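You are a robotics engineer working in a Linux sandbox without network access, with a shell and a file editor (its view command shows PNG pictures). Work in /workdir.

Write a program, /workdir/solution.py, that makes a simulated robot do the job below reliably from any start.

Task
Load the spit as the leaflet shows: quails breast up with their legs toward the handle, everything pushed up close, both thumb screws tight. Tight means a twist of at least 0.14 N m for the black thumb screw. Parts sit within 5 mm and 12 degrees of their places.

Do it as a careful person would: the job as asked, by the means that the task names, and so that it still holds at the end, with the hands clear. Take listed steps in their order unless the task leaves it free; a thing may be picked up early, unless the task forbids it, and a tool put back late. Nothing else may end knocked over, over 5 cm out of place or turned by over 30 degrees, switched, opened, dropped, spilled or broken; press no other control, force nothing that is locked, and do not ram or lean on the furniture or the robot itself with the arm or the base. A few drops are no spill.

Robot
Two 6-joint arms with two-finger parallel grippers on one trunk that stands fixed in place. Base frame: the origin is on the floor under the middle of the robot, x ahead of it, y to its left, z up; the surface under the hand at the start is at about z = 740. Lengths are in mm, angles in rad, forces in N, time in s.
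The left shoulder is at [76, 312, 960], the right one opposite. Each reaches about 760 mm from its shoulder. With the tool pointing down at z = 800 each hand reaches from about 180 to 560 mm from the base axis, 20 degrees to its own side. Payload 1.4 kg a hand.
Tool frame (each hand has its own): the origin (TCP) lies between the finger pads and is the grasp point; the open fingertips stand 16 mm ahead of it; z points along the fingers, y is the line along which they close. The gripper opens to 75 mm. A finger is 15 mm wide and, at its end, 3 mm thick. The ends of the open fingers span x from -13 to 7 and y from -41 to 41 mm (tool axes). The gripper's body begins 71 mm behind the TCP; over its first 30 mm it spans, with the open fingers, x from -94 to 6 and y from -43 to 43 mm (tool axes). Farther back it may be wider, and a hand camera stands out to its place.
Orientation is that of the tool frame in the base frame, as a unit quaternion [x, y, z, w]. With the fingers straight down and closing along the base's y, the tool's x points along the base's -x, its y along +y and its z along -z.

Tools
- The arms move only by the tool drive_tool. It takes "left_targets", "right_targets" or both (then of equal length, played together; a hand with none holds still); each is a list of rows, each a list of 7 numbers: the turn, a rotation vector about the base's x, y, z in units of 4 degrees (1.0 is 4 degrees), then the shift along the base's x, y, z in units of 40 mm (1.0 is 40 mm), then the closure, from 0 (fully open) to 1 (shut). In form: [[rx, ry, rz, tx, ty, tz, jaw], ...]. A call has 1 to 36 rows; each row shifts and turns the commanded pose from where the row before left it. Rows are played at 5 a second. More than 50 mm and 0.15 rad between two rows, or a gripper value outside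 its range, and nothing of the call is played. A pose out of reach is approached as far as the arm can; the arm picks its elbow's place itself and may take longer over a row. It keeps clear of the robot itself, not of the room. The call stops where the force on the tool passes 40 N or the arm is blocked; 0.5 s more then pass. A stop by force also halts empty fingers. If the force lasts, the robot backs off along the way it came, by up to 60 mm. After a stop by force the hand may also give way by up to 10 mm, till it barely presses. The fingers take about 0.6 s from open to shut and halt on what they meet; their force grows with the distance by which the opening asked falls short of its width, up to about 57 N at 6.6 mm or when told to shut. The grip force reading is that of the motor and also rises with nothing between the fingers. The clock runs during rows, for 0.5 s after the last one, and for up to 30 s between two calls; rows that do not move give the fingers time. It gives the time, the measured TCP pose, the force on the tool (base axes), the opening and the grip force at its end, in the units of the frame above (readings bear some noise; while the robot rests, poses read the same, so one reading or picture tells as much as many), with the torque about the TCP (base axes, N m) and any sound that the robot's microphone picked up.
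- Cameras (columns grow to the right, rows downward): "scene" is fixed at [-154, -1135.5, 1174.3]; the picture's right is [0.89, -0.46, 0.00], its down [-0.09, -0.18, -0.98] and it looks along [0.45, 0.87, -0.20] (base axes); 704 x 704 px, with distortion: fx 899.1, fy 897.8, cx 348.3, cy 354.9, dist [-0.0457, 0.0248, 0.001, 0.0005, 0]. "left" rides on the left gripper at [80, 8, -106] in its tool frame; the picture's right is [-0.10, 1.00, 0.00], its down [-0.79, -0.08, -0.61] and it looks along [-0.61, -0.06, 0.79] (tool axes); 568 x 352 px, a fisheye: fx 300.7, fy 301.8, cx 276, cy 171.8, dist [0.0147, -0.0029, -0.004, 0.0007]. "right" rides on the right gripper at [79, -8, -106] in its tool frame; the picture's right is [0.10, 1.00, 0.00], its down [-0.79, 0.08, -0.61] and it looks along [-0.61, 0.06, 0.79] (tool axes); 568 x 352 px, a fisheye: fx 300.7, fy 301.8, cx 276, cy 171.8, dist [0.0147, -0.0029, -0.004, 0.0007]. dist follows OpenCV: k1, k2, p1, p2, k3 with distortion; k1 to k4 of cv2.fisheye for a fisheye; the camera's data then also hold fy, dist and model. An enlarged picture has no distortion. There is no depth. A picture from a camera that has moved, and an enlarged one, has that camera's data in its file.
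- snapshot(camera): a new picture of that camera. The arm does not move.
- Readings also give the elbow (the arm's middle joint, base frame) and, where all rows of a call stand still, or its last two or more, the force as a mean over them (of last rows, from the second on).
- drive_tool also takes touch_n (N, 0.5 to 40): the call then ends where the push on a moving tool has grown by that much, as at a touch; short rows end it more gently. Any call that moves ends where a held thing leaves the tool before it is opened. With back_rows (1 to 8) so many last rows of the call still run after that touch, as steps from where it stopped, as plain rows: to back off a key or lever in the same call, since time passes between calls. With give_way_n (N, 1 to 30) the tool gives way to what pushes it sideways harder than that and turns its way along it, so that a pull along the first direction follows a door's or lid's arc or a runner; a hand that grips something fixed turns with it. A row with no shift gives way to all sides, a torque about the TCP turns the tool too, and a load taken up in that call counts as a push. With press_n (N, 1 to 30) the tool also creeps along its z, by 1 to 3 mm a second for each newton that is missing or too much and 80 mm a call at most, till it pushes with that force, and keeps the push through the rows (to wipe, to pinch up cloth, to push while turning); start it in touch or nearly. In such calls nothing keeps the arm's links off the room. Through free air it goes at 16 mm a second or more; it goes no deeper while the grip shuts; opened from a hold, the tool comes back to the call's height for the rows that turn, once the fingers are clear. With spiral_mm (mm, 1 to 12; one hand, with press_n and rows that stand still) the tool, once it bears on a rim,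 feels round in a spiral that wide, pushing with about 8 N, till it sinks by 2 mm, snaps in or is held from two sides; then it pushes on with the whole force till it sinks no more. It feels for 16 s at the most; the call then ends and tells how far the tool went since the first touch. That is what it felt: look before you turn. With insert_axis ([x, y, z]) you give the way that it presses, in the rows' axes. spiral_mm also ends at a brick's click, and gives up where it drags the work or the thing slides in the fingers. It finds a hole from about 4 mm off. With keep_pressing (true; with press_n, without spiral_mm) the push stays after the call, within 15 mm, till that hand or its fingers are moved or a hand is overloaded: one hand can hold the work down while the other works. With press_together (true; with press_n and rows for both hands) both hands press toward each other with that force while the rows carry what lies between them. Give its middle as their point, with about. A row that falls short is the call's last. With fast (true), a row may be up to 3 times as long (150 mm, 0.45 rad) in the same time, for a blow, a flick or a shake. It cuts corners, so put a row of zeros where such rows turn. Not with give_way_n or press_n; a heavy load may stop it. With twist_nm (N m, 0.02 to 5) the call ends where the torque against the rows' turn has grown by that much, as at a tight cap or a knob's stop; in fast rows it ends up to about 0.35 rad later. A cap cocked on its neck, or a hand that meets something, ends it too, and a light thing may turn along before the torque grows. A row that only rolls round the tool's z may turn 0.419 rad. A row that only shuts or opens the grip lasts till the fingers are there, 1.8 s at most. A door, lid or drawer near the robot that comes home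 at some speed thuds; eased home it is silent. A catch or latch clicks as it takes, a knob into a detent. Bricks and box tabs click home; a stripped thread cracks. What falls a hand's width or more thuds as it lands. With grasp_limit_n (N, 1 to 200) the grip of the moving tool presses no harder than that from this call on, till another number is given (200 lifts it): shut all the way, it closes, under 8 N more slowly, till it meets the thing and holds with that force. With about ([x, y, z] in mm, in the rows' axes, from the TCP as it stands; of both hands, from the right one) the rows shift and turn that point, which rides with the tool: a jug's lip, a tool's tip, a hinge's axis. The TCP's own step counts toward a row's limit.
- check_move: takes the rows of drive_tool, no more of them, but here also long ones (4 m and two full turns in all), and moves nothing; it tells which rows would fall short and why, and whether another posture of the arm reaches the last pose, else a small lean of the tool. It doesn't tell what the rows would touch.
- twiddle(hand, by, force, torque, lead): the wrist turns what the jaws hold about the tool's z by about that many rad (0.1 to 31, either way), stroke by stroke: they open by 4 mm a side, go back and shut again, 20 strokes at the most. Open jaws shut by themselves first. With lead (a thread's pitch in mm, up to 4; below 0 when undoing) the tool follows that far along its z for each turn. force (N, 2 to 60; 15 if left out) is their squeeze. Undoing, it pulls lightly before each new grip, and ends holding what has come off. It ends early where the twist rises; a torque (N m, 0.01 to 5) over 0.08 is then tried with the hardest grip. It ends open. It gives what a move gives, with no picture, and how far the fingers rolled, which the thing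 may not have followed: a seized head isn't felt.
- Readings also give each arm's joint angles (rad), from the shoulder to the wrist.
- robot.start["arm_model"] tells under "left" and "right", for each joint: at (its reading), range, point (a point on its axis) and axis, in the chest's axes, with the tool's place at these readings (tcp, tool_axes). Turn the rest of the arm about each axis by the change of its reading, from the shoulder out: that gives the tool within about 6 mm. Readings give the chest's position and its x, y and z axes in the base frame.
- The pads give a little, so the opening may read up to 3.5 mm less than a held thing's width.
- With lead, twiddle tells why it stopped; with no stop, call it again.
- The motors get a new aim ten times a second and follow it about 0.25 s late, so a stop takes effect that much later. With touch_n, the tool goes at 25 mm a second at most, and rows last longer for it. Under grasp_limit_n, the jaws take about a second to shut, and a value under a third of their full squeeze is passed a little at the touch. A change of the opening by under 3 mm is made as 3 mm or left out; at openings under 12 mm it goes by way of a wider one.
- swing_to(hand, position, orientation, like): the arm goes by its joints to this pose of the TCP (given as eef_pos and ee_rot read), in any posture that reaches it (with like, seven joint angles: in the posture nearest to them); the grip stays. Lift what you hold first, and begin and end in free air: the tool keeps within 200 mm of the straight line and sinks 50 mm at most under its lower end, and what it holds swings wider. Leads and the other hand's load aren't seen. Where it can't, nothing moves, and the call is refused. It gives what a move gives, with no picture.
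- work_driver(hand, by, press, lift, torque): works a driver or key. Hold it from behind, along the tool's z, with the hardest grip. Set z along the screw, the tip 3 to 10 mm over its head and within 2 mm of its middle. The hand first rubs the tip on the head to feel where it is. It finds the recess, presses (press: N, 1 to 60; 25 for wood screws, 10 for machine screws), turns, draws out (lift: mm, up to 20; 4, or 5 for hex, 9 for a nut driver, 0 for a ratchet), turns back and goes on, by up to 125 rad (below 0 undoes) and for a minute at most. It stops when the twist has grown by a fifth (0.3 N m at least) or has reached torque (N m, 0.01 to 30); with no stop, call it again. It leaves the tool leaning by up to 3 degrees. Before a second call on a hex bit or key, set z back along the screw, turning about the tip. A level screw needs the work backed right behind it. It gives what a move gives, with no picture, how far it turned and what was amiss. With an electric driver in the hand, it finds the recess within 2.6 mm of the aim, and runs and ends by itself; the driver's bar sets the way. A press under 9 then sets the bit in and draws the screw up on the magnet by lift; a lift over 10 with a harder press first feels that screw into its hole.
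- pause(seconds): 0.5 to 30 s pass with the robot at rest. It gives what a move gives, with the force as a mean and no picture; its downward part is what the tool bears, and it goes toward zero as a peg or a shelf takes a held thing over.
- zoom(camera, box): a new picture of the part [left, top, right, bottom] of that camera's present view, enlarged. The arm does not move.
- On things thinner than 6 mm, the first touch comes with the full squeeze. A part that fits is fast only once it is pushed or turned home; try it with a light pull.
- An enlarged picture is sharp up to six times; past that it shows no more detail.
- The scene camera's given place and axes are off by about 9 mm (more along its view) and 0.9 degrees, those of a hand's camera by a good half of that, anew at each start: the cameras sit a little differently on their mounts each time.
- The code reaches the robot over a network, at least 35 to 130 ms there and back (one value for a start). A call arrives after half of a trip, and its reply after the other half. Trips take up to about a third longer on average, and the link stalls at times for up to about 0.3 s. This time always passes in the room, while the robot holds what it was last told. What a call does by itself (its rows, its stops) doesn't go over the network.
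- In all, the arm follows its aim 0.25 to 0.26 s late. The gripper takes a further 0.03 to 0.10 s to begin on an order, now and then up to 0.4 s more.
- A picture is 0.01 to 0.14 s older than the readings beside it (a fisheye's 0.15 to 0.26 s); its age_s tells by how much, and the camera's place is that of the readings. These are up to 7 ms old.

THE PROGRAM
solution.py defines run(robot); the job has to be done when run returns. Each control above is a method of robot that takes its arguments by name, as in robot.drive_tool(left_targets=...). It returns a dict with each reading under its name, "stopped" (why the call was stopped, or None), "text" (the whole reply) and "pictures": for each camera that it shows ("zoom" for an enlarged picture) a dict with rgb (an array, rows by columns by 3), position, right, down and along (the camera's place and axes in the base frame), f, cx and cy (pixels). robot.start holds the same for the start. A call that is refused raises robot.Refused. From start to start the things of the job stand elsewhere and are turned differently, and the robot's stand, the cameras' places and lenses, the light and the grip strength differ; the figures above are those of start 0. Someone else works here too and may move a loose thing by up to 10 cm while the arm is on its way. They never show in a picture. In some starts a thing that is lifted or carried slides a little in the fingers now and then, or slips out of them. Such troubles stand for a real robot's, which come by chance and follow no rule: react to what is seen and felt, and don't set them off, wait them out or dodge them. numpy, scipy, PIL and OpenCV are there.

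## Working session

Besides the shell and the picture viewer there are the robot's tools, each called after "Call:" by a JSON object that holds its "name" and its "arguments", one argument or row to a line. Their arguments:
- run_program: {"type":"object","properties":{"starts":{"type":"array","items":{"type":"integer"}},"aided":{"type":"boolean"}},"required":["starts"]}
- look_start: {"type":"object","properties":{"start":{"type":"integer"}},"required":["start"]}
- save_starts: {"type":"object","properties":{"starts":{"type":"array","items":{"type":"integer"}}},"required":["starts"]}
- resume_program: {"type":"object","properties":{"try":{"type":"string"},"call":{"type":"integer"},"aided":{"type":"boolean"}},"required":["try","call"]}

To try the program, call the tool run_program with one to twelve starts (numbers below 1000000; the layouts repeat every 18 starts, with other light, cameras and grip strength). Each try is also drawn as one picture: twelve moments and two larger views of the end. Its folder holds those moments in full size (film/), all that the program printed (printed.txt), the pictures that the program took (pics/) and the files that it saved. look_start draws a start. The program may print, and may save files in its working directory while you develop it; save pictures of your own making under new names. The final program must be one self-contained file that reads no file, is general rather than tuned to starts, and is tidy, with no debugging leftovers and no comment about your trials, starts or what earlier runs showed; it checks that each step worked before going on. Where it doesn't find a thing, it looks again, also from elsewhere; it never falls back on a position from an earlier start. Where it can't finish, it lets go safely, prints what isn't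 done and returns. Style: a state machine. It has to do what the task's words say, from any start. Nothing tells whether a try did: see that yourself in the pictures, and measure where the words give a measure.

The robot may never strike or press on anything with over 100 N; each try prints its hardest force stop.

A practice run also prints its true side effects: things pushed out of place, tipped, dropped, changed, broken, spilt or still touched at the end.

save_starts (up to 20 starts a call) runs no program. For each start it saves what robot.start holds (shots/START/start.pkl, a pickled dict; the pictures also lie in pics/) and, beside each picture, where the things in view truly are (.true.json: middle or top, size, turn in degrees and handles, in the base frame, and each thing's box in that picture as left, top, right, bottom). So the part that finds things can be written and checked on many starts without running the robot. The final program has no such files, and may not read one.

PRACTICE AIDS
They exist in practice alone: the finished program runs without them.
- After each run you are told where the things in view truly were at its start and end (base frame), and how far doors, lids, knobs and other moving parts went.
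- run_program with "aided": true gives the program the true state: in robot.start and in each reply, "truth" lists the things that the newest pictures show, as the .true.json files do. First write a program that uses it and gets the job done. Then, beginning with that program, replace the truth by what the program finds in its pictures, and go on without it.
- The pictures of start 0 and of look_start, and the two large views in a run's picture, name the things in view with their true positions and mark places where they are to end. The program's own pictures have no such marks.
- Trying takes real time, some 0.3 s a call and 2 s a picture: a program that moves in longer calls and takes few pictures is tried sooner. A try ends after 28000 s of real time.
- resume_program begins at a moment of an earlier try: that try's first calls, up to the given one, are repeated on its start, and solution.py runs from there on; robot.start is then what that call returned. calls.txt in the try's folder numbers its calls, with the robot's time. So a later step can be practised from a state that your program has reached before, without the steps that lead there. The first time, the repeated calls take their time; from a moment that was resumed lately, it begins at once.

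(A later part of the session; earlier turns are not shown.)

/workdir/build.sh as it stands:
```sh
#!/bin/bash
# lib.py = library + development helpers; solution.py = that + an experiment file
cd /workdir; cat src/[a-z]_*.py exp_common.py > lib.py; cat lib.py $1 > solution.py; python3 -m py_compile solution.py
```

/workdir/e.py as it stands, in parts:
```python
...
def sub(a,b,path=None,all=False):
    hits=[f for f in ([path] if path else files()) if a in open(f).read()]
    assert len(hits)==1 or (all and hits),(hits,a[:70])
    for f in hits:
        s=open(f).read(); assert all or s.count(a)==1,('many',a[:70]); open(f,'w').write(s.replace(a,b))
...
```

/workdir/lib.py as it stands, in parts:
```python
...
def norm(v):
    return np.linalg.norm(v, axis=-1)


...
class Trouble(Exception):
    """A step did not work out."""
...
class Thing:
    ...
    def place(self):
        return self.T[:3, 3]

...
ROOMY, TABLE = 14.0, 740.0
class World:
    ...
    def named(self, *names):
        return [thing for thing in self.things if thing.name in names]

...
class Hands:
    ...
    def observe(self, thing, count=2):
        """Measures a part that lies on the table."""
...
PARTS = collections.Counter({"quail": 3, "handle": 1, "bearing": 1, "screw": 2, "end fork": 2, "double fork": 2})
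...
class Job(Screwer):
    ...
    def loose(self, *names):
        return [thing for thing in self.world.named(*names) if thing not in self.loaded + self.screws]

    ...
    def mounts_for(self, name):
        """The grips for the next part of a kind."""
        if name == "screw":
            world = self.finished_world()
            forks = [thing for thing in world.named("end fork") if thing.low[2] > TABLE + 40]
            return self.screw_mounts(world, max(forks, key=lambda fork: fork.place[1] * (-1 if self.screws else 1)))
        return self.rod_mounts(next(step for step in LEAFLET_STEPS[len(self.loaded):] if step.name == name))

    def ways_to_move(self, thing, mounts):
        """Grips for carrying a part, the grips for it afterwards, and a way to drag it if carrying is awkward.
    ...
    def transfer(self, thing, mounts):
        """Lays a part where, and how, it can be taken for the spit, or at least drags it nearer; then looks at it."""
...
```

```bash
cd /workdir && cat src/m_job.py
```

```text
# ---------------------------------------------------------------------------
# The job as a state machine: each state is a method that returns the next state
# ---------------------------------------------------------------------------
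class Job(Screwer):
    def __init__(self, robot):
        super().__init__(robot)
        self.views = self.part = self.arm = self.flip = self.seats = None
        self.robot, self.screws, self.counts, self.lean = robot, [], collections.Counter(), 0.0

    @property
    def step(self):
        return LEAFLET_STEPS[len(self.loaded)] if len(self.loaded) < len(LEAFLET_STEPS) else None

    @property
    def fork(self):
        """The end fork that gets the next screw."""
        return [thing for thing in self.loaded if thing.name == "end fork"][len(self.screws)]

    def loose(self, *names):
        return [thing for thing in self.world.named(*names) if thing not in self.loaded + self.screws]

    def finished_world(self):
        world = copy.copy(self.world)
        world.things = world.things + [Thing(step.name, kind_of(step.name).shape, self.slot(step.seat) @ step.flip)
                                       for step in LEAFLET_STEPS[len(self.loaded):]]
        return world

    def mounts_for(self, name):
        """The grips for the next part of a kind."""
        if name == "screw":
            world = self.finished_world()
            forks = [thing for thing in world.named("end fork") if thing.low[2] > TABLE + 40]
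            return self.screw_mounts(world, max(forks, key=lambda fork: fork.place[1] * (-1 if self.screws else 1)))
        return self.rod_mounts(next(step for step in LEAFLET_STEPS[len(self.loaded):] if step.name == name))

    def ways_to_move(self, thing, mounts):
        """Grips for carrying a part, the grips for it afterwards, and a way to drag it if carrying is awkward.

        A toppled part that is hard to right where it lies is first taken into the open as it is."""
        takes = best_takes(self.world, self.arms, thing, next_rests(thing))
        if is_toppled(thing) and (not takes or takes[0].cost > 3.5):
            later = takes_in_the_open(self.arms, thing)
            if later and (not takes or takes[0].cost > min(take.cost for take in later) + 1.2):
                rest = settled(thing.name, thing.T)
                plain = best_takes(self.world, self.arms, thing, [pose(rest[:3, :3], (rest[2, 3] - TABLE) * EZ)])
                if plain and (not takes or plain[0].cost < takes[0].cost - 1):
                    takes, mounts = plain, [Mount(arm, take.grip, None) for take in later for arm in self.arms]
        if takes and (takes[0].cost < 4.5 + 1.5 * self.counts[thing, "dragged"] or thing.name in ("quail", "end fork")):
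            return takes, mounts, None
        outward = -self.rod.T[:3, 1]
        drags = itertools.islice(ways_to_drag(self.world, self.arms, thing, outward), 20)
        return takes, mounts, min((drag for drag in drags if not takes or drag.shift @ outward > 30),
                                  key=lambda drag: drag.cost, default=None)

    def transfer(self, thing, mounts):
        """Lays a part where, and how, it can be taken for the spit, or at least drags it nearer; then looks at it."""
        takes, mounts, drag = self.ways_to_move(thing, mounts)
        if drag:
            before = thing.T
            self.counts[thing, "dragged"] += 1
            self.drag(drag.arm, thing, drag.tool, drag.shift)
            places = [thing.T, before, between(before, thing.T, 0.5)]
        elif takes:
            take, T = plan_transfer(self.world, self.finished_world(), takes, thing, mounts)
            self.lift(take.arm, thing, take.grip)
            self.put_down(take.arm, T @ take.arm.grasp)
            places = [thing.T]
        else:
            raise Trouble("no hand gets at the %s" % thing.name)
        for T in places:
            thing.put(T)
            with contextlib.suppress(Missing):
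                return self.observe(thing)
        raise Missing("the %s is not where it was put" % thing.name)

    def gets_shut_in(self, thing):
        """Whether the loaded spit would put a part out of reach."""
        if thing.name == "bearing" or thing.gap(Thing("", ROD, shifted(self.rod.T, -60 * EZ)), 110.0) >= 110:
            return False
        later = self.finished_world()
        return best_mount(later, thing, thing.T, self.mounts_for(thing.name))[0] > 3 and \
            not any(take.cost < 2.7 for take in best_takes(later, self.arms, thing, next_rests(thing)))

    def on_spit(self, T):
        """Whether the part at work, at T, is on the rod or, for a screw, in its boss."""
        if self.part.name == "screw":
            return self.step is None and norm(apply(T, (SCREW_REACH - 4) * EX) - apply(self.fork.T, BOSS_TOP * EZ)) < 15
        return self.off_rod(T) < 14 and self.station(T) < self.length - 10 - 12 * (self.part.name != "handle")

    def free_hands(self):
        """Leaves what a hand holds on the rod, or puts it back on the table, and draws the hand back."""
        for arm in self.arms:
            if not arm.in_step:
                arm.regain_aim()
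            if arm.held and (not arm.taken_at or (self.step and self.on_spit(arm.held_pose))):
                self.let_go(arm, 12)
            elif arm.held:
                way_off = max(self.length + 70 - self.station(arm.held_pose), 1) * self.along
                arm.withdraw(way_off if self.off_rod(arm.held_pose) < 20 else 12 * EZ)
                self.world.bad_poses.append(arm.taken_at[0])
                self.put_down(arm, *arm.taken_at, doubt=10)
            elif self.world.arm_gap(arm, arm.q) < 10:
                arm.set_fingers(min(max(arm.opening, arm.width + 10), FULL_OPENING))
                arm.withdraw(-APPROACH * arm.tool[:3, 2])

    def set_level(self, quail):
        """Sets a loaded quail back on the middle of the rod."""
        self.arm = self.regrip(quail, LEAFLET_STEPS[self.loaded.index(quail)], UNTURNED)
        self.leave_on_rod(self.arm, False)

    def sits_askew(self, thing):
        """Whether a second look confirms that a part does not sit level."""
        if not self.sits_level(thing):
            self.measure_on_rod([thing], 8)
        return not self.sits_level(thing)

    def count(self, what, limit):
        """Counts how often something is tried at the present step."""
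        key = what, len(self.loaded), len(self.screws)
        self.counts[key] += 1
        if self.counts[key] > limit:
            raise Stuck("too many tries to " + what)
        return self.counts[key]

    def enter(self, state):
        """Runs one state and returns the next."""
        try:
            try:
                return getattr(self, state)()
            except (Trouble, self.robot.Refused) as trouble:
                print("Trouble in state %s: %s" % (state, trouble))
                self.count("recover", 12)
                return "recover"
        except Stuck as reason:
            print("Giving up:", reason)
            return "give_up"

    # -- states
    def survey(self):
        self.views = self.look_round()
        return "find_parts"

    def find_parts(self):
        self.take_stock(self.chart_table(self.views), trusting=True)
        self.views = None
        self.level()
        return "gauge"

    def gauge(self):
        self.measure_rod()
        return "search" if self.lacking() else "clear"

    def search(self):
        """Looks for the lacking parts all over the table and, for the part at work, on the spit."""
        self.look_again()
        if self.step and self.flip is not None and self.part.name == self.step.name and self.part.name in self.lacking():
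            self.part = Thing(self.part.name, self.part.shape, self.slot(self.length - 25))
            self.seek_on_rod(self.part, self.step, self.flip)
            self.world.things.append(self.part)
            return "inspect"
        if self.step is None and self.lacking():
            self.part = Thing("screw", SCREW, standing(apply(self.fork.T, (TIGHT_HEIGHT + 2) * EZ), 0.0))
            self.measure_screw(self.part, self.fork)
            self.world.things.append(self.part)
            return "turn_screw"
        if self.lacking():
            self.upset.update(self.lacking())
            raise Missing("not found: " + ", ".join(self.lacking()))
        return "clear"

    def clear(self):
        """Moves a part that the loaded spit would put out of reach, the nearest first."""
        for thing in sorted(self.loose(*PARTS), key=lambda thing: thing.place[0]) if self.step else ():
            if self.counts[thing] < 8 and self.gets_shut_in(thing) and \
                    (self.counts[thing] < 2 or any(self.ways_to_move(thing, None)[::2])):
                self.part = thing
                self.counts[thing] += 1
                self.observe(thing)
                self.transfer(thing, self.mounts_for(thing.name))
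                return "clear"
        return "fetch"

    def fetch(self):
        """Takes the next part with a grip that will do for the spit."""
        if len(self.screws) == 2:
            return "finish"
        name = self.step.name if self.step else "screw"
        mounts = self.mounts_for(name)
        if not mounts:
            raise Trouble("no hand can bring the %s to the spit" % name)
        self.part = part = min(self.loose(name), key=lambda thing: min(best_mount(self.world, thing, thing.T, mounts)[0], 5))
        self.observe(part)
        for patience in (3.5, 4.0, 4.5, 6.0, np.inf, np.inf, np.inf):
            cost, mount = best_mount(self.world, part, part.T, mounts)
            if cost < patience:
                self.arm, self.flip, self.lean = mount.arm, mount.flip, 0.0
                self.lift(self.arm, part, mount.grip)
                self.check_hold(self.arm)
                moved = difference(inverse(self.arm.grasp), inverse(mount.grip.T))
                if self.step and (norm(moved[:3]) > 0.3 or norm(moved[3:]) > (14 if name == "quail" else 7)):
                    raise Trouble("the %s sits askew in the fingers" % name)
                return "mount" if self.step else "set_screw"
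            self.transfer(part, mounts)
        raise Trouble("the %s does not come to lie within reach" % name)

    def mount(self):
        self.thread(self.arm, self.step, self.flip)
        return "advance"

    def advance(self):
        """Takes the held part as far along the rod as this hand can."""
        step, arm = self.step, self.arm
        arrives = seated = self.carry(arm, step, self.flip)
        if arrives and step.entry:
            apart = 1.8 if self.count("get the tines into the quail", 8) % 2 else 3.4
            offsets = self.lean + apart * np.array([0, 1, -1])
            seated = self.spike(arm, step, offsets) if step.name == "quail" else self.stab(arm, step, self.flip, offsets)
            if not seated:
                self.draw_back(arm, step, self.flip)
        self.leave_on_rod(arm, seated)
        if step.name in ("quail", "handle") or arrives != seated:
            return "inspect"
        return "change_hands" if step.entry and not arrives else "push"

    def change_hands(self):
        self.count("take the part along the rod", 12)
        self.arm = self.regrip(self.part, self.step, self.flip)
        return "advance"

    def back_off(self):
        """Draws back a part whose tines, or the tines before it, have gone wrong."""
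        step, (s, aside) = self.step, self.on_rod(self.part.T)[:2, 3]
        self.count("draw the part back", 4)
        self.lean = -1.5 * np.sign(aside) * (step.name == "quail")
        self.arm = self.regrip(self.part, step, self.flip, self.seat(step) + step.entry + 12 - s)
        self.draw_back(self.arm, step, self.flip)
        self.leave_on_rod(self.arm, False)
        return "inspect"

    def push(self):
        self.push_home(self.part, self.step, self.flip, min(2 + 3 * self.count("push the part home", 10), 14))
        return "inspect"

    def inspect(self):
        """Looks where the part sits on the rod and decides what it still needs."""
        step, part, soft = self.step, self.part, self.step.name == "quail"
        before = self.loaded[-1:] if self.station(part.T) < step.seat + 60 and step.name != "handle" else []
        self.measure_on_rod(before + [part])
        if before and self.sits_askew(before[0]):
            self.count("level the quail", 4)
            self.set_level(before[0])
            return "inspect"
        s, level = self.station(part.T), self.sits_level(part)
        gap = s - self.seat(step)
        tries = self.count("seat the part", 12) if gap < max(step.entry - 4, 8) else 0
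        if level and gap < 2.2 + 0.35 * tries and (s < step.seat + 4.5 or soft or tries > 2):
            self.loaded.append(part)
            return "clear" if self.step else "review"
        if step.entry and tries and gap > (4 if soft else 10) and (not level or tries % 3 == 0):
            return "back_off"
        return "change_hands" if soft or (step.entry and gap > 12) else "push"

    def review(self):
        """Before the screws lock the forks: do all the quails still sit level?"""
        self.seats = {thing: self.station(thing.T) for thing in self.loaded}
        for quail in self.loaded[6:1:-2]:
            self.measure_on_rod([quail], 8)
            while self.sits_askew(quail):
                self.count("level the quail", 6)
                self.set_level(quail)
                self.measure_on_rod([quail], 8)
        return "fetch"

    def set_screw(self):
        if not any(self.insert(self.arm, self.fork, self.flip) for _ in range(3)):
            raise Trouble("the screw does not go into the boss")
        self.let_go(self.arm, 14)
        return "turn_screw"

    def turn_screw(self):
        self.measure_screw(self.part, self.fork)
        if not self.turn_knob(self.part, self.fork):
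            raise Trouble("the screw does not get tight")
        if self.measure_screw(self.part, self.fork) < LEAD_IN + THREAD_TRAVEL - 1.5:
            raise Trouble("the screw is not all the way in")
        return "close_up"

    def close_up(self):
        """If the turning has drawn the parts apart, pushes them up again; with the screw undone, if its fork has moved."""
        handle, tries = self.loaded[-1], self.count("close up the parts", 20)
        self.measure_on_rod([handle])
        if self.station(handle.T) < self.seats[handle] + 2 or tries > 4:
            self.screws.append(self.part)
            return "fetch"
        self.measure_on_rod([self.fork], 8)
        drawn = self.station(self.fork.T) - self.seats[self.fork]
        undo = drawn > 2.5 and tries < 4
        if undo:
            self.turn_knob(self.part, self.fork, undo=True)
            for thing in (self.part, self.fork):
                thing.put(shifted(thing.T, -drawn * self.along))
        self.push_home(handle, LEAFLET_STEPS[-1], UNTURNED, 8)
        return "turn_screw" if undo else "close_up"

    def recover(self):
        """After a trouble: frees the hands and finds out what has become of the part at work."""
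        if self.rod is None or self.views:
            return "survey"
        self.free_hands()
        part = self.part
        if self.length is None:
            return "gauge"
        if part not in self.loose(*PARTS):
            return "search" if self.lacking() else "review" if part in self.loaded[8:] else "clear"
        with contextlib.suppress(Missing):
            if not self.on_spit(part.T):
                if part.low[2] > TABLE + 15:
                    part.put(settled(part.name, part.T))
                self.observe(part, 3)
                return "clear"
            if self.step:
                self.seek_on_rod(part, self.step, self.flip)
                return "inspect"
            self.measure_screw(part, self.fork)
            return "turn_screw"
        self.world.things.remove(part)
        self.upset.add(part.name)
        self.look_near(part.place)
        return "search" if self.lacking() else "clear"

    def give_up(self):
        for attempt in (self.free_hands, self.lower_and_open, self.finish):
            with contextlib.suppress(Trouble, self.robot.Refused):
                attempt()
        left = [step.name for step in LEAFLET_STEPS[len(self.loaded):]] + ["thumb screw"] * (2 - len(self.screws))
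        print("Not done:", ", ".join(left) or "drawing the hands back")

    def lower_and_open(self):
        for arm in self.arms:
            if arm.held:
                arm.slide(arm.tool, -EZ, arm.tool[2, 3] - TABLE, 2.0)
                self.let_go(arm, 12)

    def finish(self):
        for arm in self.arms:
            self.world.travel(arm, PARKED)


def run(robot):
    job, state = Job(robot), "survey"
    while state:
        state = job.enter(state)
```

```bash
cd /workdir && cat src/h_plans.py src/i_hands.py; cat t42.py t43.py
```

```text
# ---------------------------------------------------------------------------
# Choosing grips
# ---------------------------------------------------------------------------
Mount = collections.namedtuple("Mount", "arm grip flip")
Mount.__doc__ = """A grip in the part's frame with which an arm can put it on the spit, turned by flip."""
Lay = collections.namedtuple("Lay", "cost rest T")
Lay.__doc__ = """A pose above the origin from which a part, when it is let go, tips into a rest."""
Take = collections.namedtuple("Take", "cost arm grip lays")
Take.__doc__ = """A grip for moving a part on the table, and the lays that it allows."""
Drag = collections.namedtuple("Drag", "cost arm tool shift")
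Drag.__doc__ = """A pose of the shut fingers on top of a part, and the shift by which they draw it along the table."""


def grip_cost(world, arm, T, option, skip):
    """How awkward a grip on a thing at T is; infinite if it cannot be done."""
    tool = T @ option.T
    q = arm.reach(tool, 0.08)
    if q is None or tool[2, 2] > -0.33 or arm.reach(backed(tool, APPROACH), 0.08) is None:
        return np.inf
    opening = min(option.width + option.spare, FULL_OPENING)
    pieces = hand_at(tool, opening)
    low = min(piece.low[2] for piece in pieces) - TABLE
    pieces += [finger for width in np.arange(option.width, -1, -28) for finger in hand_at(tool, width)[:2]]
    gap = world.gap(pieces + hand_at(tool, 0)[:1], skip, 10.0) if low > 1.8 else low
    for distance in (APPROACH, APPROACH / 2):
        gap = world.gap(hand_at(backed(tool, distance), opening), skip, gap) if gap > 2.0 else gap
    if gap <= 2.0:
        return np.inf
    return (option.cost + 0.15 * norm(q - READY) + 0.2 * (10 - gap) + 0.1 * max(6 - low, 0)
            + 1.5 * max(0.9 - q[2] + ELBOW_BEND, 0) + 2 * world.failures_near(tool))


def best_mount(world, thing, T, mounts):
    """The cheapest of the mounts by which the thing can be taken at T, after its cost."""
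    options = [(grip_cost(world, mount.arm, T, mount.grip, (thing,)), mount) for mount in mounts]
    return min(options, key=lambda option: option[0], default=(np.inf, None))


def ways_to_lay(name, rests):
    kind = kind_of(name)
    angles = {"handle": (0.2,), "bearing": (0.2, 0.38), "quail": (0.3, 0.55)}.get(name, (0.25, 0.45))
    axes = {"handle": [EX], "bearing": [EY], "quail": [EX]}.get(name, [EX, EY])
    tips = [np.zeros(3)] + [way * angle * axis for way in (1, -1) for angle in angles for axis in axes]
    lays = []
    for rest, alike, tip in itertools.product(rests, kind.alike, tips):
        T = turned(rest @ alike, tip, rest[:3, 3])
        rise = np.subtract(*(apply(level, kind.shape.corners)[:, 2].min() for level in (rest, T)))
        lays.append(Lay(1.5 * norm(tip), rest, shifted(T, rise * EZ)))
    return lays


def tilt_cost(tilt):
    return np.where(tilt < 1.22, 0.3 * tilt + 0.5 * tilt ** 2, np.inf)


@functools.cache
def hand_corners(opening):
    return np.concatenate([apply(piece.T, piece.shape.corners) for piece in hand_at(np.eye(4), opening)])


def lean_costs(heights, tool, opening, room):
    """How awkwardly a hand at a pose in a part's frame leans, for each row that gives heights above the table."""
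    low = (apply(tool, hand_corners(round(opening))) @ heights[:, :3].T + heights[:, 3]).min(0)
    return np.where(low > room, tilt_cost(np.arccos(np.clip(-heights[:, :3] @ tool[:3, 2], -1, 1))), np.inf)


def fitted_grips(thing, hold, R, cost, spare=11.0):
    """Yields the grips with the tool's axes R whose pads both bear on the hold, the deepest first."""
    middle = apply(thing.T, hold.middle)
    x, y, z = ((apply(thing.T, thing.shape.points) - middle) @ R).T
    own = np.abs(y) < hold.width / 2 + 8
    for depth in (9, 6.5, 4, 2, 0, -2, -4, -6)[2 * (thing.name == "handle"):]:
        back, thick = (np.interp(depth - z, (0, 27, 49, 60), values) for values in ((-7, -34, -67, -96), (3, 8, 15, 21)))
        swept = (z < depth + 1.5) & (x < 6.5) & (x > back - 2)
        borne = y[own & (z < depth - 2.5) & (x < 3.5) & (x > back + 1)]
        if not len(borne) or min(borne.max(), -borne.min()) < (0.46 * hold.width - 0.4 if hold.round else 0.4 * hold.width):
            return
        width, centre = np.ptp(y[swept & own]), (y[swept & own].max() + y[swept & own].min()) / 2
        tool = pose(R, middle + R @ (-2, centre, depth - 16))
        if width < min(FULL_OPENING - spare, hold.width + 4 if hold.round else np.inf) \
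                and (np.abs(y - centre) - thick > (width + spare) / 2 + 2)[swept & ~own].all() \
                and apply(tool, hand_corners(round(width + spare)))[:, 2].min() > TABLE + 2.5:
            yield Grip(inverse(thing.T) @ tool, width, cost + 0.06 * max(4 - depth, 0), spare, max(width - hold.width, 0))


def downward_directions(*flatter):
    for tilt in np.r_[np.arange(8) * 0.17, flatter]:
        count = max(1, int(np.sin(tilt) * 30))
        for azimuth in np.arange(count) * 2 * np.pi / count:
            yield np.array([np.sin(tilt) * np.cos(azimuth), np.sin(tilt) * np.sin(azimuth), -np.cos(tilt)])


def ways_to_take(world, arms, thing, rests):
    """Yields grips for moving a part, good ones first, with which it can be laid in one of the rests."""
    lays, options, spins = ways_to_lay(thing.name, rests), [], np.arange(24)[:, None] * np.pi / 12
    heights, tipping = np.array([lay.T[2] for lay in lays]), np.array([lay.cost for lay in lays])
    into, now = inverse(thing.T), thing.T[2:3] - (0, 0, 0, TABLE)
    for hold, z in itertools.product(kind_of(thing.name).holds, downward_directions()):
        axis = thing.T[:3, :3] @ hold.axis
        across = unit(np.cross(z, axis + 1e-3 * EY))
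        closings = across * np.cos(spins) + np.cross(z, across) * np.sin(spins)
        askew = (np.arcsin if hold.round else np.arccos)(np.minimum(np.abs(closings @ axis), 1))
        for k in np.flatnonzero(askew < (0.45 if hold.round or thing.name == "quail" else 0.8)):
            tool = pose(np.c_[np.cross(closings[k], z), closings[k], z], apply(thing.T, hold.middle) - 16 * z)
            leans = lean_costs(np.r_[now, heights], into @ tool, hold.width + 11, -3.0)
            lean = max(leans[0], (leans[1:] + tipping).min())
            options.append((hold.cost + 2.5 * askew[k] + 0.5 * abs(closings[k, 2]) + lean, hold, tool))
    for cost, hold, tool in sorted((option for option in options if np.isfinite(option[0])), key=lambda option: option[0]):
        able = [arm for arm in arms if arm.reach(tool, 0.06) is not None]
        for option in fitted_grips(thing, hold, tool[:3, :3], cost) if able else ():
            costs = lean_costs(heights, option.T, option.width + option.spare, 2.5) + tipping
            fitting = [lays[k] for k in np.argsort(costs)[:4] if np.isfinite(costs[k])]
            if fitting:
                takes = [Take(grip_cost(world, arm, thing.T, option, (thing,)), arm, option, fitting) for arm in able]
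                yield from (take for take in takes if np.isfinite(take.cost))
                break


def best_takes(world, arms, thing, rests):
    return sorted(itertools.islice(ways_to_take(world, arms, thing, rests), 24), key=lambda take: take.cost)[:8]


def takes_in_the_open(arms, thing):
    """The best grips for righting a toppled part if it lay on a bare table, turned this way or that."""
    poses = [pose(turn(yaw * EZ) @ thing.T[:3, :3], (420, 100, thing.place[2])) for yaw in np.arange(3) * 2.1]
    return [take for T in poses for take in best_takes(World(), arms, Thing(thing.name, thing.shape, T), next_rests(thing))[:2]]


def ways_to_drag(world, arms, thing, outward):
    """Yields ways to drag a part outward along the table; one that would roll, only along its axis."""
    points, options = apply(thing.T, thing.shape.points), []
    tips = np.array([(x, y, 16) for x in (-5, 6.5) for y in (-3, 3)])
    ways = [turn(angle * EZ) @ outward for angle in (0, 0.4, -0.4, 0.8, -0.8, 1.2, -1.2, 1.5, -1.5)]
    if thing.name in ("bearing", "handle") and abs(thing.T[2, 0]) < 0.5:
        ways = [way for way in ways if abs(way @ thing.T[:3, 0]) > 0.75]
    offsets = np.outer((0, -20, 20, -38, 38), thing.T[:3, 0]) if thing.name == "handle" else np.outer((0, 6), outward)
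    for spot in thing.place + offsets if ways else ():
        spot[2] = points[norm((points - spot)[:, :2]) < 12, 2].max(initial=spot[2])
        for z, spin in itertools.product(downward_directions(1.27, 1.35), np.arange(20) * np.pi / 10):
            R = turn(spin * z) @ axes_from(EY, z)
            ends = tips @ R.T
            edge = np.r_[ends.mean(0)[:2] - 5 * z[:2], ends[:, 2].min()]
            options.append((0.05 * norm((spot - thing.place)[:2]) + 0.5 * z @ outward, pose(R, spot - edge)))
    for cost, tool in sorted(options, key=lambda option: option[0]):
        able = [arm for arm in arms if arm.reach(tool, 0.12) is not None]
        if not able or min(piece.low[2] for piece in hand_at(tool, 0)) < TABLE + 8:
            continue
        gap = world.gap(hand_at(shifted(tool, 7 * EZ), 0) + hand_at(shifted(tool, -5 * EZ), 0), (thing,), 8.0)
        for way, length in itertools.product(ways, (90, 60, 35)) if gap > 3 else ():
            shift = length * way
            able_too = [arm for arm in able if arm.reach(shifted(tool, shift), 0.1) is not None]
            if able_too and all(world.gap(hand_at(shifted(tool, share * shift), 0) +
                                          [Thing("", thing.shape, shifted(thing.T, share * shift))], (thing,), 4.0) > 3
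                                for share in np.linspace(1, 0, length // 12, endpoint=False)):
                yield Drag(cost + 0.3 * (8 - gap) - 0.04 * shift @ outward + 2 * world.failures_near(tool),
                           able_too[0], tool, shift)
                break


def free_places(world, thing, rest, near):
    """Yields level poses at which a part lies free on the table, the nearest to a point first."""
    for x, y in sorted(itertools.product(range(260, 631, 35), range(-515, 516, 35)), key=lambda spot: norm(spot - near)):
        for yaw in np.arange(12) * np.pi / 6 if cv2.pointPolygonTest(world.border, (x, y), True) > 55 else ():
            place = pose(turn(yaw * EZ), (x, y, TABLE))
            if world.gap([Thing("", thing.shape, place @ rest)], (thing,), 20.0) >= 20:
                yield place


def plan_transfer(world, later, takes, thing, mounts):
    """One of the takes, and a pose to let go at, from which the thing comes to lie where a mount can take it.

    later is the world as it will be by then."""
    best, least = (np.inf, None, None), min(take.cost + take.grip.cost for take in takes)
    handy = np.array([400, 150 * np.mean([mount.arm.side for mount in mounts])])
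    for count, place in enumerate(free_places(later, thing, takes[0].lays[0].rest, handy)):
        if best[0] < least + 2 + 0.004 * count:
            break
        afterwards = {}
        for take, lay in ((take, lay) for take in takes for lay in take.lays):
            if id(lay.rest) not in afterwards:
                afterwards[id(lay.rest)] = min(best_mount(later, thing, place @ lay.rest, mounts)[0], 8.0)
            cost = afterwards[id(lay.rest)] + take.cost + lay.cost
            if cost + take.grip.cost < best[0]:
                cost += grip_cost(world, take.arm, place @ lay.T, take.grip, (thing,))
                best = min(best, (cost, take, place @ lay.T), key=lambda entry: entry[0])
    if best[1] is None:
        raise Trouble("there is no place to lay the %s" % thing.name)
    return best[1:]


# ---------------------------------------------------------------------------
# Handling parts
# ---------------------------------------------------------------------------
class Hands:
    """Taking, checking and putting down parts. upset: the kinds of part that may lie any way up."""

    def __init__(self, robot):
        self.arms = left, right = Arm(robot, "left", 1), Arm(robot, "right", -1)
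        left.partner, right.partner = right, left
        self.world = World()
        self.upset = {"screw"}

    def use(self, arm, opening=None):
        """Gets the other arm out of the way and sets the fingers."""
        if norm(arm.partner.q - PARKED) > 0.2:
            self.world.travel(arm.partner, PARKED)
        if opening is not None and abs(opening - arm.opening) > 1:
            arm.set_fingers(opening, grasp_limit_n=20)

    def nearest_arm(self, point):
        return self.arms[0 if point[1] > 0 else 1]

    def go(self, arm, tool):
        q = arm.reach(tool, 0.04)
        if q is None:
            raise Trouble("the %s arm does not reach where it has to go" % arm.name)
        self.world.travel(arm, q)

    def close_views(self, point, size, count, target=(), arm=None, wishes=None):
        """Enlarged views of a point from several sides."""
        arm, views = arm or self.nearest_arm(point), []
        self.use(arm, FULL_OPENING)
        for wish in wishes or [None] * count:
            lines = [unit(point - view.eye) for view in views]
            self.world.travel(arm, self.world.viewpoint(arm, point, target, lines, wish=wish))
            views.append(arm.zoom(point, size))
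        return views

    def views_of(self, thing, count):
        views = self.close_views(thing.place, view_size(thing), count, [thing])
        return self.world.screen(views, thing.place, view_size(thing) / 2, [thing])

    def observe(self, thing, count=2):
        """Measures a part that lies on the table."""
        views = self.views_of(thing, count)
        T, found = locate(thing.name, swung(thing.T, EZ, (0, -0.12, 0.12, -0.25, 0.25)), grid([12, 12, 6]), views,
                          lying(thing.name, is_toppled(thing)))
        if found < kind_of(thing.name).sure + 0.1:
            found, T = max((found, T), fit_at_spot(thing.name, np.r_[thing.place[:2], TABLE], views, True),
                           key=lambda result: result[0])
        if thing.name == "quail" or (thing.name == "handle" and wrong_way_round(T, views)):
            other = locate(thing.name, swung(T @ HALF_TURN, EZ, (0, -0.12, 0.12)), grid([16, 16, 4]), views,
                           lying(thing.name, is_toppled(thing)))
            T, found = other if thing.name == "handle" or other[1] > found + 0.06 else (T, found)
        if found < kind_of(thing.name).sure:
            raise Missing("the %s is not where it was" % thing.name)
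        error = T[2, 3] - settled(thing.name, T)[2, 3]
        thing.put(shifted(T, -0.6 * error * EZ * (abs(error) < 8 and thing.name not in ("quail", "screw"))))

    def take(self, arm, thing, option, look=True):
        """Shuts the fingers on a part, after a last look at it from close by."""
        kind, T = kind_of(thing.name), thing.T
        self.use(arm, min(option.width + option.spare, FULL_OPENING))
        self.go(arm, backed(T @ option.T, APPROACH))
        if look:
            views = self.world.screen([arm.zoom(thing.place, view_size(thing))], thing.place, 50, [thing])
            sight = unit(thing.place - views[0].eye)
            level = unit(np.cross(sight, EZ))
            other = np.cross(level, sight) * [2.2, 2.2, 1]  # The part's height is known better than its place.
            shifts = grid([7, 7, 0], 1.0) @ [level, other / (other @ np.cross(level, sight)), sight]
            T, found = locate(thing.name, swung(T, EZ, (0, -0.08, 0.08)), shifts, views, (0.03, 0.03, 0.05, 1.5, 1.5, 1.2))
            if found < 0.85 * kind.sure:
                raise Missing("the %s is not where it was" % thing.name)
        goal = T @ option.T
        arm.glide(backed(goal, 12))
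        arm.settle(backed(goal, 12), 1.8, 2, [goal[:3, 2]])
        arm.glide(goal, 5)
        if arm.settle(goal, 1.2, 3) > 3 and arm.settle(goal, 2.0, 3) > 4:
            raise self.world.failure(goal, "the fingers do not get round the %s" % thing.name)
        grasp, slack = inverse(T) @ arm.tool, 10.5 if thing.name == "quail" else 2.5
        arm.set_fingers(0, grasp_limit_n=kind.squeeze)
        if not -slack - option.give < arm.width - option.width < slack:
            raise self.world.failure(goal, "the fingers did not get hold of the %s" % thing.name)
        arm.held, arm.grasp, arm.held_width, arm.taken_at = thing, grasp, arm.width, None

    def lift(self, arm, thing, option):
        """Takes a part and raises it, or draws it out where there is no room above."""
        self.take(arm, thing, option)
        back = -APPROACH * arm.tool[:3, 2]

        def room(shift):
            pieces = [piece for share in (0.5, 1) for piece in hand_at(shifted(arm.tool, share * shift), arm.width)]
            return self.world.gap(pieces + [Thing("", thing.shape, shifted(arm.held_pose, shift))], (thing,), 4.0)

        arm.taken_at = arm.tool, max((24 * EZ, 14 * EZ + back / 2, back), key=room)
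        arm.withdraw(arm.taken_at[1])

    def drag(self, arm, thing, tool, shift):
        """Draws a part along the table under the tips of the shut fingers."""
        above, push = shifted(tool, 6 * EZ), np.r_[0, 0, 0, -3 * EZ]
        self.use(arm, 0)
        self.go(arm, above)
        if arm.settle(above, 1.5, 3) > 5:
            raise self.world.failure(tool, "the fingers do not get over the %s" % thing.name)
        if arm.slide(above, -EZ, 13, 2.0, 5) > 11.5:
            raise self.world.failure(tool, "the fingers do not touch the %s" % thing.name)
        start = arm.tool
        arm.follow([arm.q], load=push)
        arm.glide(shifted(start, shift), 8, load=push)
        thing.put(shifted(thing.T, difference(arm.tool, start)[3:] * [1, 1, 0]))
        arm.follow([arm.q], load=np.zeros(6))
        arm.withdraw(10 * EZ)

    def view_of_hold(self, arm, centre=(0, 0, 0)):
        """An enlarged view of the held part, round a point in its frame."""
        thing, place = arm.held, apply(arm.held_pose, centre)
        return self.world.screen([arm.zoom(place, view_size(thing) + 25)], place, 50, [thing, *self.world.named("rod")])[0]

    def check_hold(self, arm, centre=(0, 0, 0)):
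        """Measures how the held part sits in the fingers; returns the view."""
        view, name = self.view_of_hold(arm, centre), arm.held.name
        tool, soft, sure = arm.tool, name == "quail", kind_of(name).sure
        tips = apply(tool, (0, 0, 8))
        guesses = swung(arm.held_pose, tool[:3, 2], (0, -0.1, 0.1, -0.2, 0.2) if soft else (0,), tips)
        spread = (0.05, 0.06, 0.08, 3, 3, 3) if soft else (0.05, 0.05, 0.05, 1.5, 1.5, 1.5)
        T, found = locate(name, guesses, grid([4, 6, 0] if soft else [2, 0, 2], 1.0) @ tool[:3, :3].T, [view], spread)
        if found < sure + 0.1 and not soft:
            guesses = swung(arm.held_pose, tool[:3, 1], np.arange(-4, 5) * 0.1, tips)
            wider = locate(name, guesses, grid([9, 3, 6], 1.5) @ tool[:3, :3].T, [view], spread)
            T, found = wider if wider[1] > found + 0.06 else (T, found)
        if found < (0.95 if soft else 0.6) * sure:
            raise Trouble("the %s does not sit in the fingers as it should" % name)
        arm.grasp = inverse(T) @ tool
        return view

    def let_go(self, arm, spare):
        """Opens the fingers, at first only so far that the part settles between them, and draws the hand back."""
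        thing, width = arm.held, arm.width
        arm.relax()
        thing.put(arm.held_pose)
        arm.held = None
        if spare > 10:
            arm.set_fingers(width + 4.5)
        arm.set_fingers(min(width + spare, FULL_OPENING))
        arm.withdraw(-35 * arm.tool[:3, 2])

    def put_down(self, arm, tool, way_out=22 * EZ, doubt=0.0):
        """Brings the hand to about a pose, against way_out, until its load touches the table; then lets go."""
        thing, out = arm.held, unit(way_out)
        tool = shifted(tool, max(TABLE - 3 - apply(tool @ inverse(arm.grasp), thing.shape.corners)[:, 2].min(), 0) * EZ)
        self.go(arm, shifted(tool, way_out))
        start = shifted(tool, (7 + doubt) * out)
        arm.glide(start)
        arm.settle(start, 2.0, 1)
        arm.slide(start, -out, 9 + doubt, 1.0, 5)
        self.let_go(arm, 10)
        thing.put(settled(thing.name, thing.T))
from layouts import *
def job(n):
    j=layout(n); j.__class__=Job; j.counts=collections.Counter(); j.screws=[]; j.loaded=[]; j.length=448.; return j
if __name__=='__main__':
  j=job(14); later=j.finished_world()
  for t in j.world.named('double fork','end fork'):
    print(t.name,t.place,j.gets_shut_in(t),best_mount(later,t,t.T,j.mounts_for(t.name))[0],[round(float(k.cost),1) for k in best_takes(later,j.arms,t,next_rests(t))],[round(float(k.cost),1) for k in best_takes(j.world,j.arms,t,next_rests(t))])
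    w=j.ways_to_move(t,None); print(len(w[0]),w[2])
from t42 import *
for n in map(int,sys.argv[1:]):
  j=job(n); later=j.finished_world()
  for t in j.world.named(*PARTS):
    if t.place[0]<j.rod.place[0]-40 and t.place[0]<580: continue
    m=best_mount(j.world,t,t.T,j.mounts_for(t.name))[0]
    if m<3 and not j.gets_shut_in(t): continue
    w=j.ways_to_move(t,None)
    if not w[0] or w[0][0].cost>2.7: print(n,j.rod.place[:2],t.name,t.place[:2],'%.0f'%yawof(t.T),'m%.1f'%m,[round(float(k.cost),1) for k in w[0][:3]],w[2] and ('drag',round(w[2].cost,1),w[2].shift),flush=True)
```

```bash
cd /workdir && cat e.py && cat > ed13.py <<'EOF'
from e import *
sub('''    """Yields level poses at which a part lies free on the table, the nearest to a point first."""
    for x, y in sorted(itertools.product(range(260, 631, 35), range(-515, 516, 35)), key=lambda spot: norm(spot - near)):
''','''    """Yields level poses at which a part lies free on the table, first those near a point and not before a far part."""
    far = [other.place[:2] for other in world.named(*PARTS)
           if other is not thing and other.place[0] > 550 and other.low[2] < TABLE + 15]
    for x, y in sorted(itertools.product(range(260, 631, 35), range(-515, 516, 35)),
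                       key=lambda spot: norm(spot - near) + 150 * any(norm(spot - place) < 150 for place in far)):
''')
sub('''        else:
            raise Trouble("no hand gets at the %s" % thing.name)
        for T in places:''','''        else:
            return self.make_room(thing)
        for T in places:''')
sub('''    def gets_shut_in(self, thing):''','''    def make_room(self, thing):
        """Moves a neighbour that keeps the hands from a part."""
        for other in sorted(self.loose(*PARTS), key=lambda other: norm(other.place - thing.place))[1:4]:
            self.world.things.remove(other)
            helps = any(self.ways_to_move(thing, None)[::2])
            self.world.things.append(other)
            if helps and any(self.ways_to_move(other, None)[::2]):
                self.part = other
                self.observe(other)
                self.transfer(other, self.mounts_for(other.name))
                self.part = thing
                return
        raise Trouble("no hand gets at the %s" % thing.name)

    def gets_shut_in(self, thing):''')
sub('''                    (self.counts[thing] < 2 or any(''','''                    (self.counts[thing] < 3 or any(''')
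EOF
python3 ed13.py && ./build.sh exp9.py && (timeout 500 python3 mock.py 14 16 > o1.txt 2>&1 & timeout 500 python3 mock.py 13 17 > o2.txt 2>&1; wait; cat o1.txt o2.txt)
```

```text
import glob
def files(): return sorted(glob.glob('/workdir/src/*.py'))
def sub(a,b,path=None,all=False):
    hits=[f for f in ([path] if path else files()) if a in open(f).read()]
    assert len(hits)==1 or (all and hits),(hits,a[:70])
    for f in hits:
        s=open(f).read(); assert all or s.count(a)==1,('many',a[:70]); open(f,'w').write(s.replace(a,b))
def cut(a,b,new):
    """replace from a up to (not including) b"""
    hits=[f for f in files() if a in open(f).read()]; assert len(hits)==1,(hits,a[:70])
    s=open(hits[0]).read(); assert s.count(a)==1,('many',a); i=s.index(a); j=s.index(b,i+1) if b else len(s); open(hits[0],'w').write(s[:i]+new+s[j:])
== layout 14 [590. 240. 820.]
   DRAG
   transfer end fork [631.2  11.5] -> [541.2  11.5] clear 4s
   transfer end fork [541.2  11.5] -> [400. -60.] make_room 1s
   transfer double fork [635. 104.] -> [635. 104.] clear 11s
   DRAG
   transfer double fork [635. 104.] -> [545. 104.] clear 4s
   spike right look -0.01 z [-32.4  35.5 -31.2]
   spike right look 0.28 z [-16.9  35.3 -41.9]
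   transfer double fork [545. 104.] -> [400. -60.] fetch 2s
   spike right look 0.58 z [  0.   19.6 -53.8]
   transfer end fork [519.  469.5] -> [400. -60.] fetch 1s
   transfer handle [ 696. -381.] -> [ 505. -130.] fetch 1s
   swing left tilt 0.70 2.36
   transfer screw [504.6 204.8] -> [400. -60.] fetch 1s
   swing right tilt 0.90 2.16
   end None 9 2 changes 5 calls 697 rows 6376 pics 148 cpu 65 routes 167 4s
== layout 16 [540. 290. 820.]
   lift cost 3.0 double fork left transfer
   transfer double fork [581. 174.] -> [ 365. -165.] clear 4s
   lift cost 3.4 double fork right transfer
   transfer double fork [585. -15.] -> [365. -60.] clear 4s
   transfer bearing [425. 405.] -> [365.  45.] fetch 3s
   transfer end fork [349.8 468.7] -> [365.  45.] fetch 2s
   spike left look 0.56 z [  0.   43.  -37.8]
   spike right look -0.01 z [-32.4  35.5 -31.2]
   spike right look 0.04 z [-32.4   0.  -47.3]
   transfer end fork [486.8 457.2] -> [ 365. -165.] fetch 1s
   transfer screw [511.6 381.2] -> [365. 185.] fetch 1s
   swing left tilt 0.15 2.75
   transfer screw [432.5 151.6] -> [365.  45.] fetch 1s
   swing right tilt 0.70 2.36
   end None 9 2 changes 4 calls 674 rows 5997 pics 146 cpu 61 routes 161 4s
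== layout 13 [590. 340. 820.]
   DRAG
   transfer double fork [625. 145.] -> [565. 145.] clear 5s
   lift cost 2.9 double fork left transfer
   transfer double fork [565. 145.] -> [540.  10.] clear 4s
   transfer bearing [421. 322.] -> [400. 150.] fetch 4s
   transfer end fork [552.6 464.5] -> [400. 150.] fetch 3s
   spike left look 0.56 z [ -0.   43.  -37.8]
   spike right look -0.01 z [-32.4  35.5 -31.2]
   transfer double fork [471. 243.] -> [540.  10.] fetch 3s
   spike right look 0.28 z [-16.9  35.3 -41.9]
   transfer end fork [434.4 510.8] -> [400. 150.] fetch 3s
   transfer handle [ 429. -375.] -> [435. 185.] fetch 2s
   swing left tilt 0.70 2.36
   swing right tilt 1.10 2.16
   end None 9 2 changes 5 calls 700 rows 6209 pics 145 cpu 58 routes 163 4s
== layout 17 [590. 190. 820.]
   DRAG
   transfer end fork [606.2  -3.1] -> [516.2  -3.1] clear 3s
   DRAG
   transfer handle [ 634. -146.] -> [ 601.4 -229.9] clear 5s
   transfer handle [ 601.4 -229.9] -> [400. -25.] clear 2s
   lift cost 3.5 double fork left transfer
   transfer double fork [673.  79.] -> [505.  80.] clear 5s
   transfer bearing [509. 253.] -> [505. -60.] fetch 1s
   spike right look -0.01 z [-32.4  35.5 -31.2]
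   spike right look 0.33 z [-16.9  18.8 -51.4]
   spike right look 0.58 z [ -0.   11.4 -56.2]
   transfer end fork [575.  322.8] -> [505. -60.] fetch 2s
   swing left tilt 0.70 2.16
   transfer screw [417.4 366. ] -> [400. -60.] fetch 1s
   swing right tilt 0.90 2.36
   end None 9 2 changes 3 calls 667 rows 6099 pics 143 cpu 37 routes 161 4s
```

```bash
cd /workdir && (timeout 550 python3 mock.py 3 5 8 > o1.txt 2>&1 & timeout 550 python3 mock.py 0 7 15 > o2.txt 2>&1; wait; grep -E "==|end [Nrg]|Trouble|route gap|Error" o1.txt o2.txt); cp -r src old/src_048; ./build.sh exp9.py; python3 lint.py | tail; df -h . | tail -1
```

```text
o1.txt:== layout 3 [540. 240. 820.]
o1.txt:   end None 9 2 changes 4 calls 638 rows 5858 pics 140 cpu 57 routes 155 4s
o1.txt:== layout 5 [540. 240. 820.]
o1.txt:   end None 9 2 changes 4 calls 618 rows 5643 pics 137 cpu 31 routes 148 3s
o1.txt:== layout 8 [540. 340. 820.]
o1.txt:   end None 9 2 changes 5 calls 671 rows 6067 pics 141 cpu 65 routes 158 4s
o2.txt:== layout 0 [540. 340. 820.]
o2.txt:   end None 9 2 changes 5 calls 677 rows 6071 pics 143 cpu 35 routes 162 4s
o2.txt:== layout 7 [540. 340. 820.]
o2.txt:   end None 9 2 changes 5 calls 643 rows 5705 pics 133 cpu 47 routes 146 3s
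o2.txt:== layout 15 [490. 340. 820.]
o2.txt:   end None 9 2 changes 4 calls 596 rows 5605 pics 132 cpu 59 routes 141 4s
unused globals []
unknown attrs ['CORNER', 'SIZE', 'STEP']
unused attrs ['__doc__', 'advance', 'back_off', 'change_hands', 'close_up', 'fetch', 'find_parts', 'gauge', 'give_up', 'inspect', 'recover', 'review', 'set_screw', 'shoot', 'turn_screw']
bad call take 1010
long lines []
/dev/vda        252G  6.1G   76G   8% /
```

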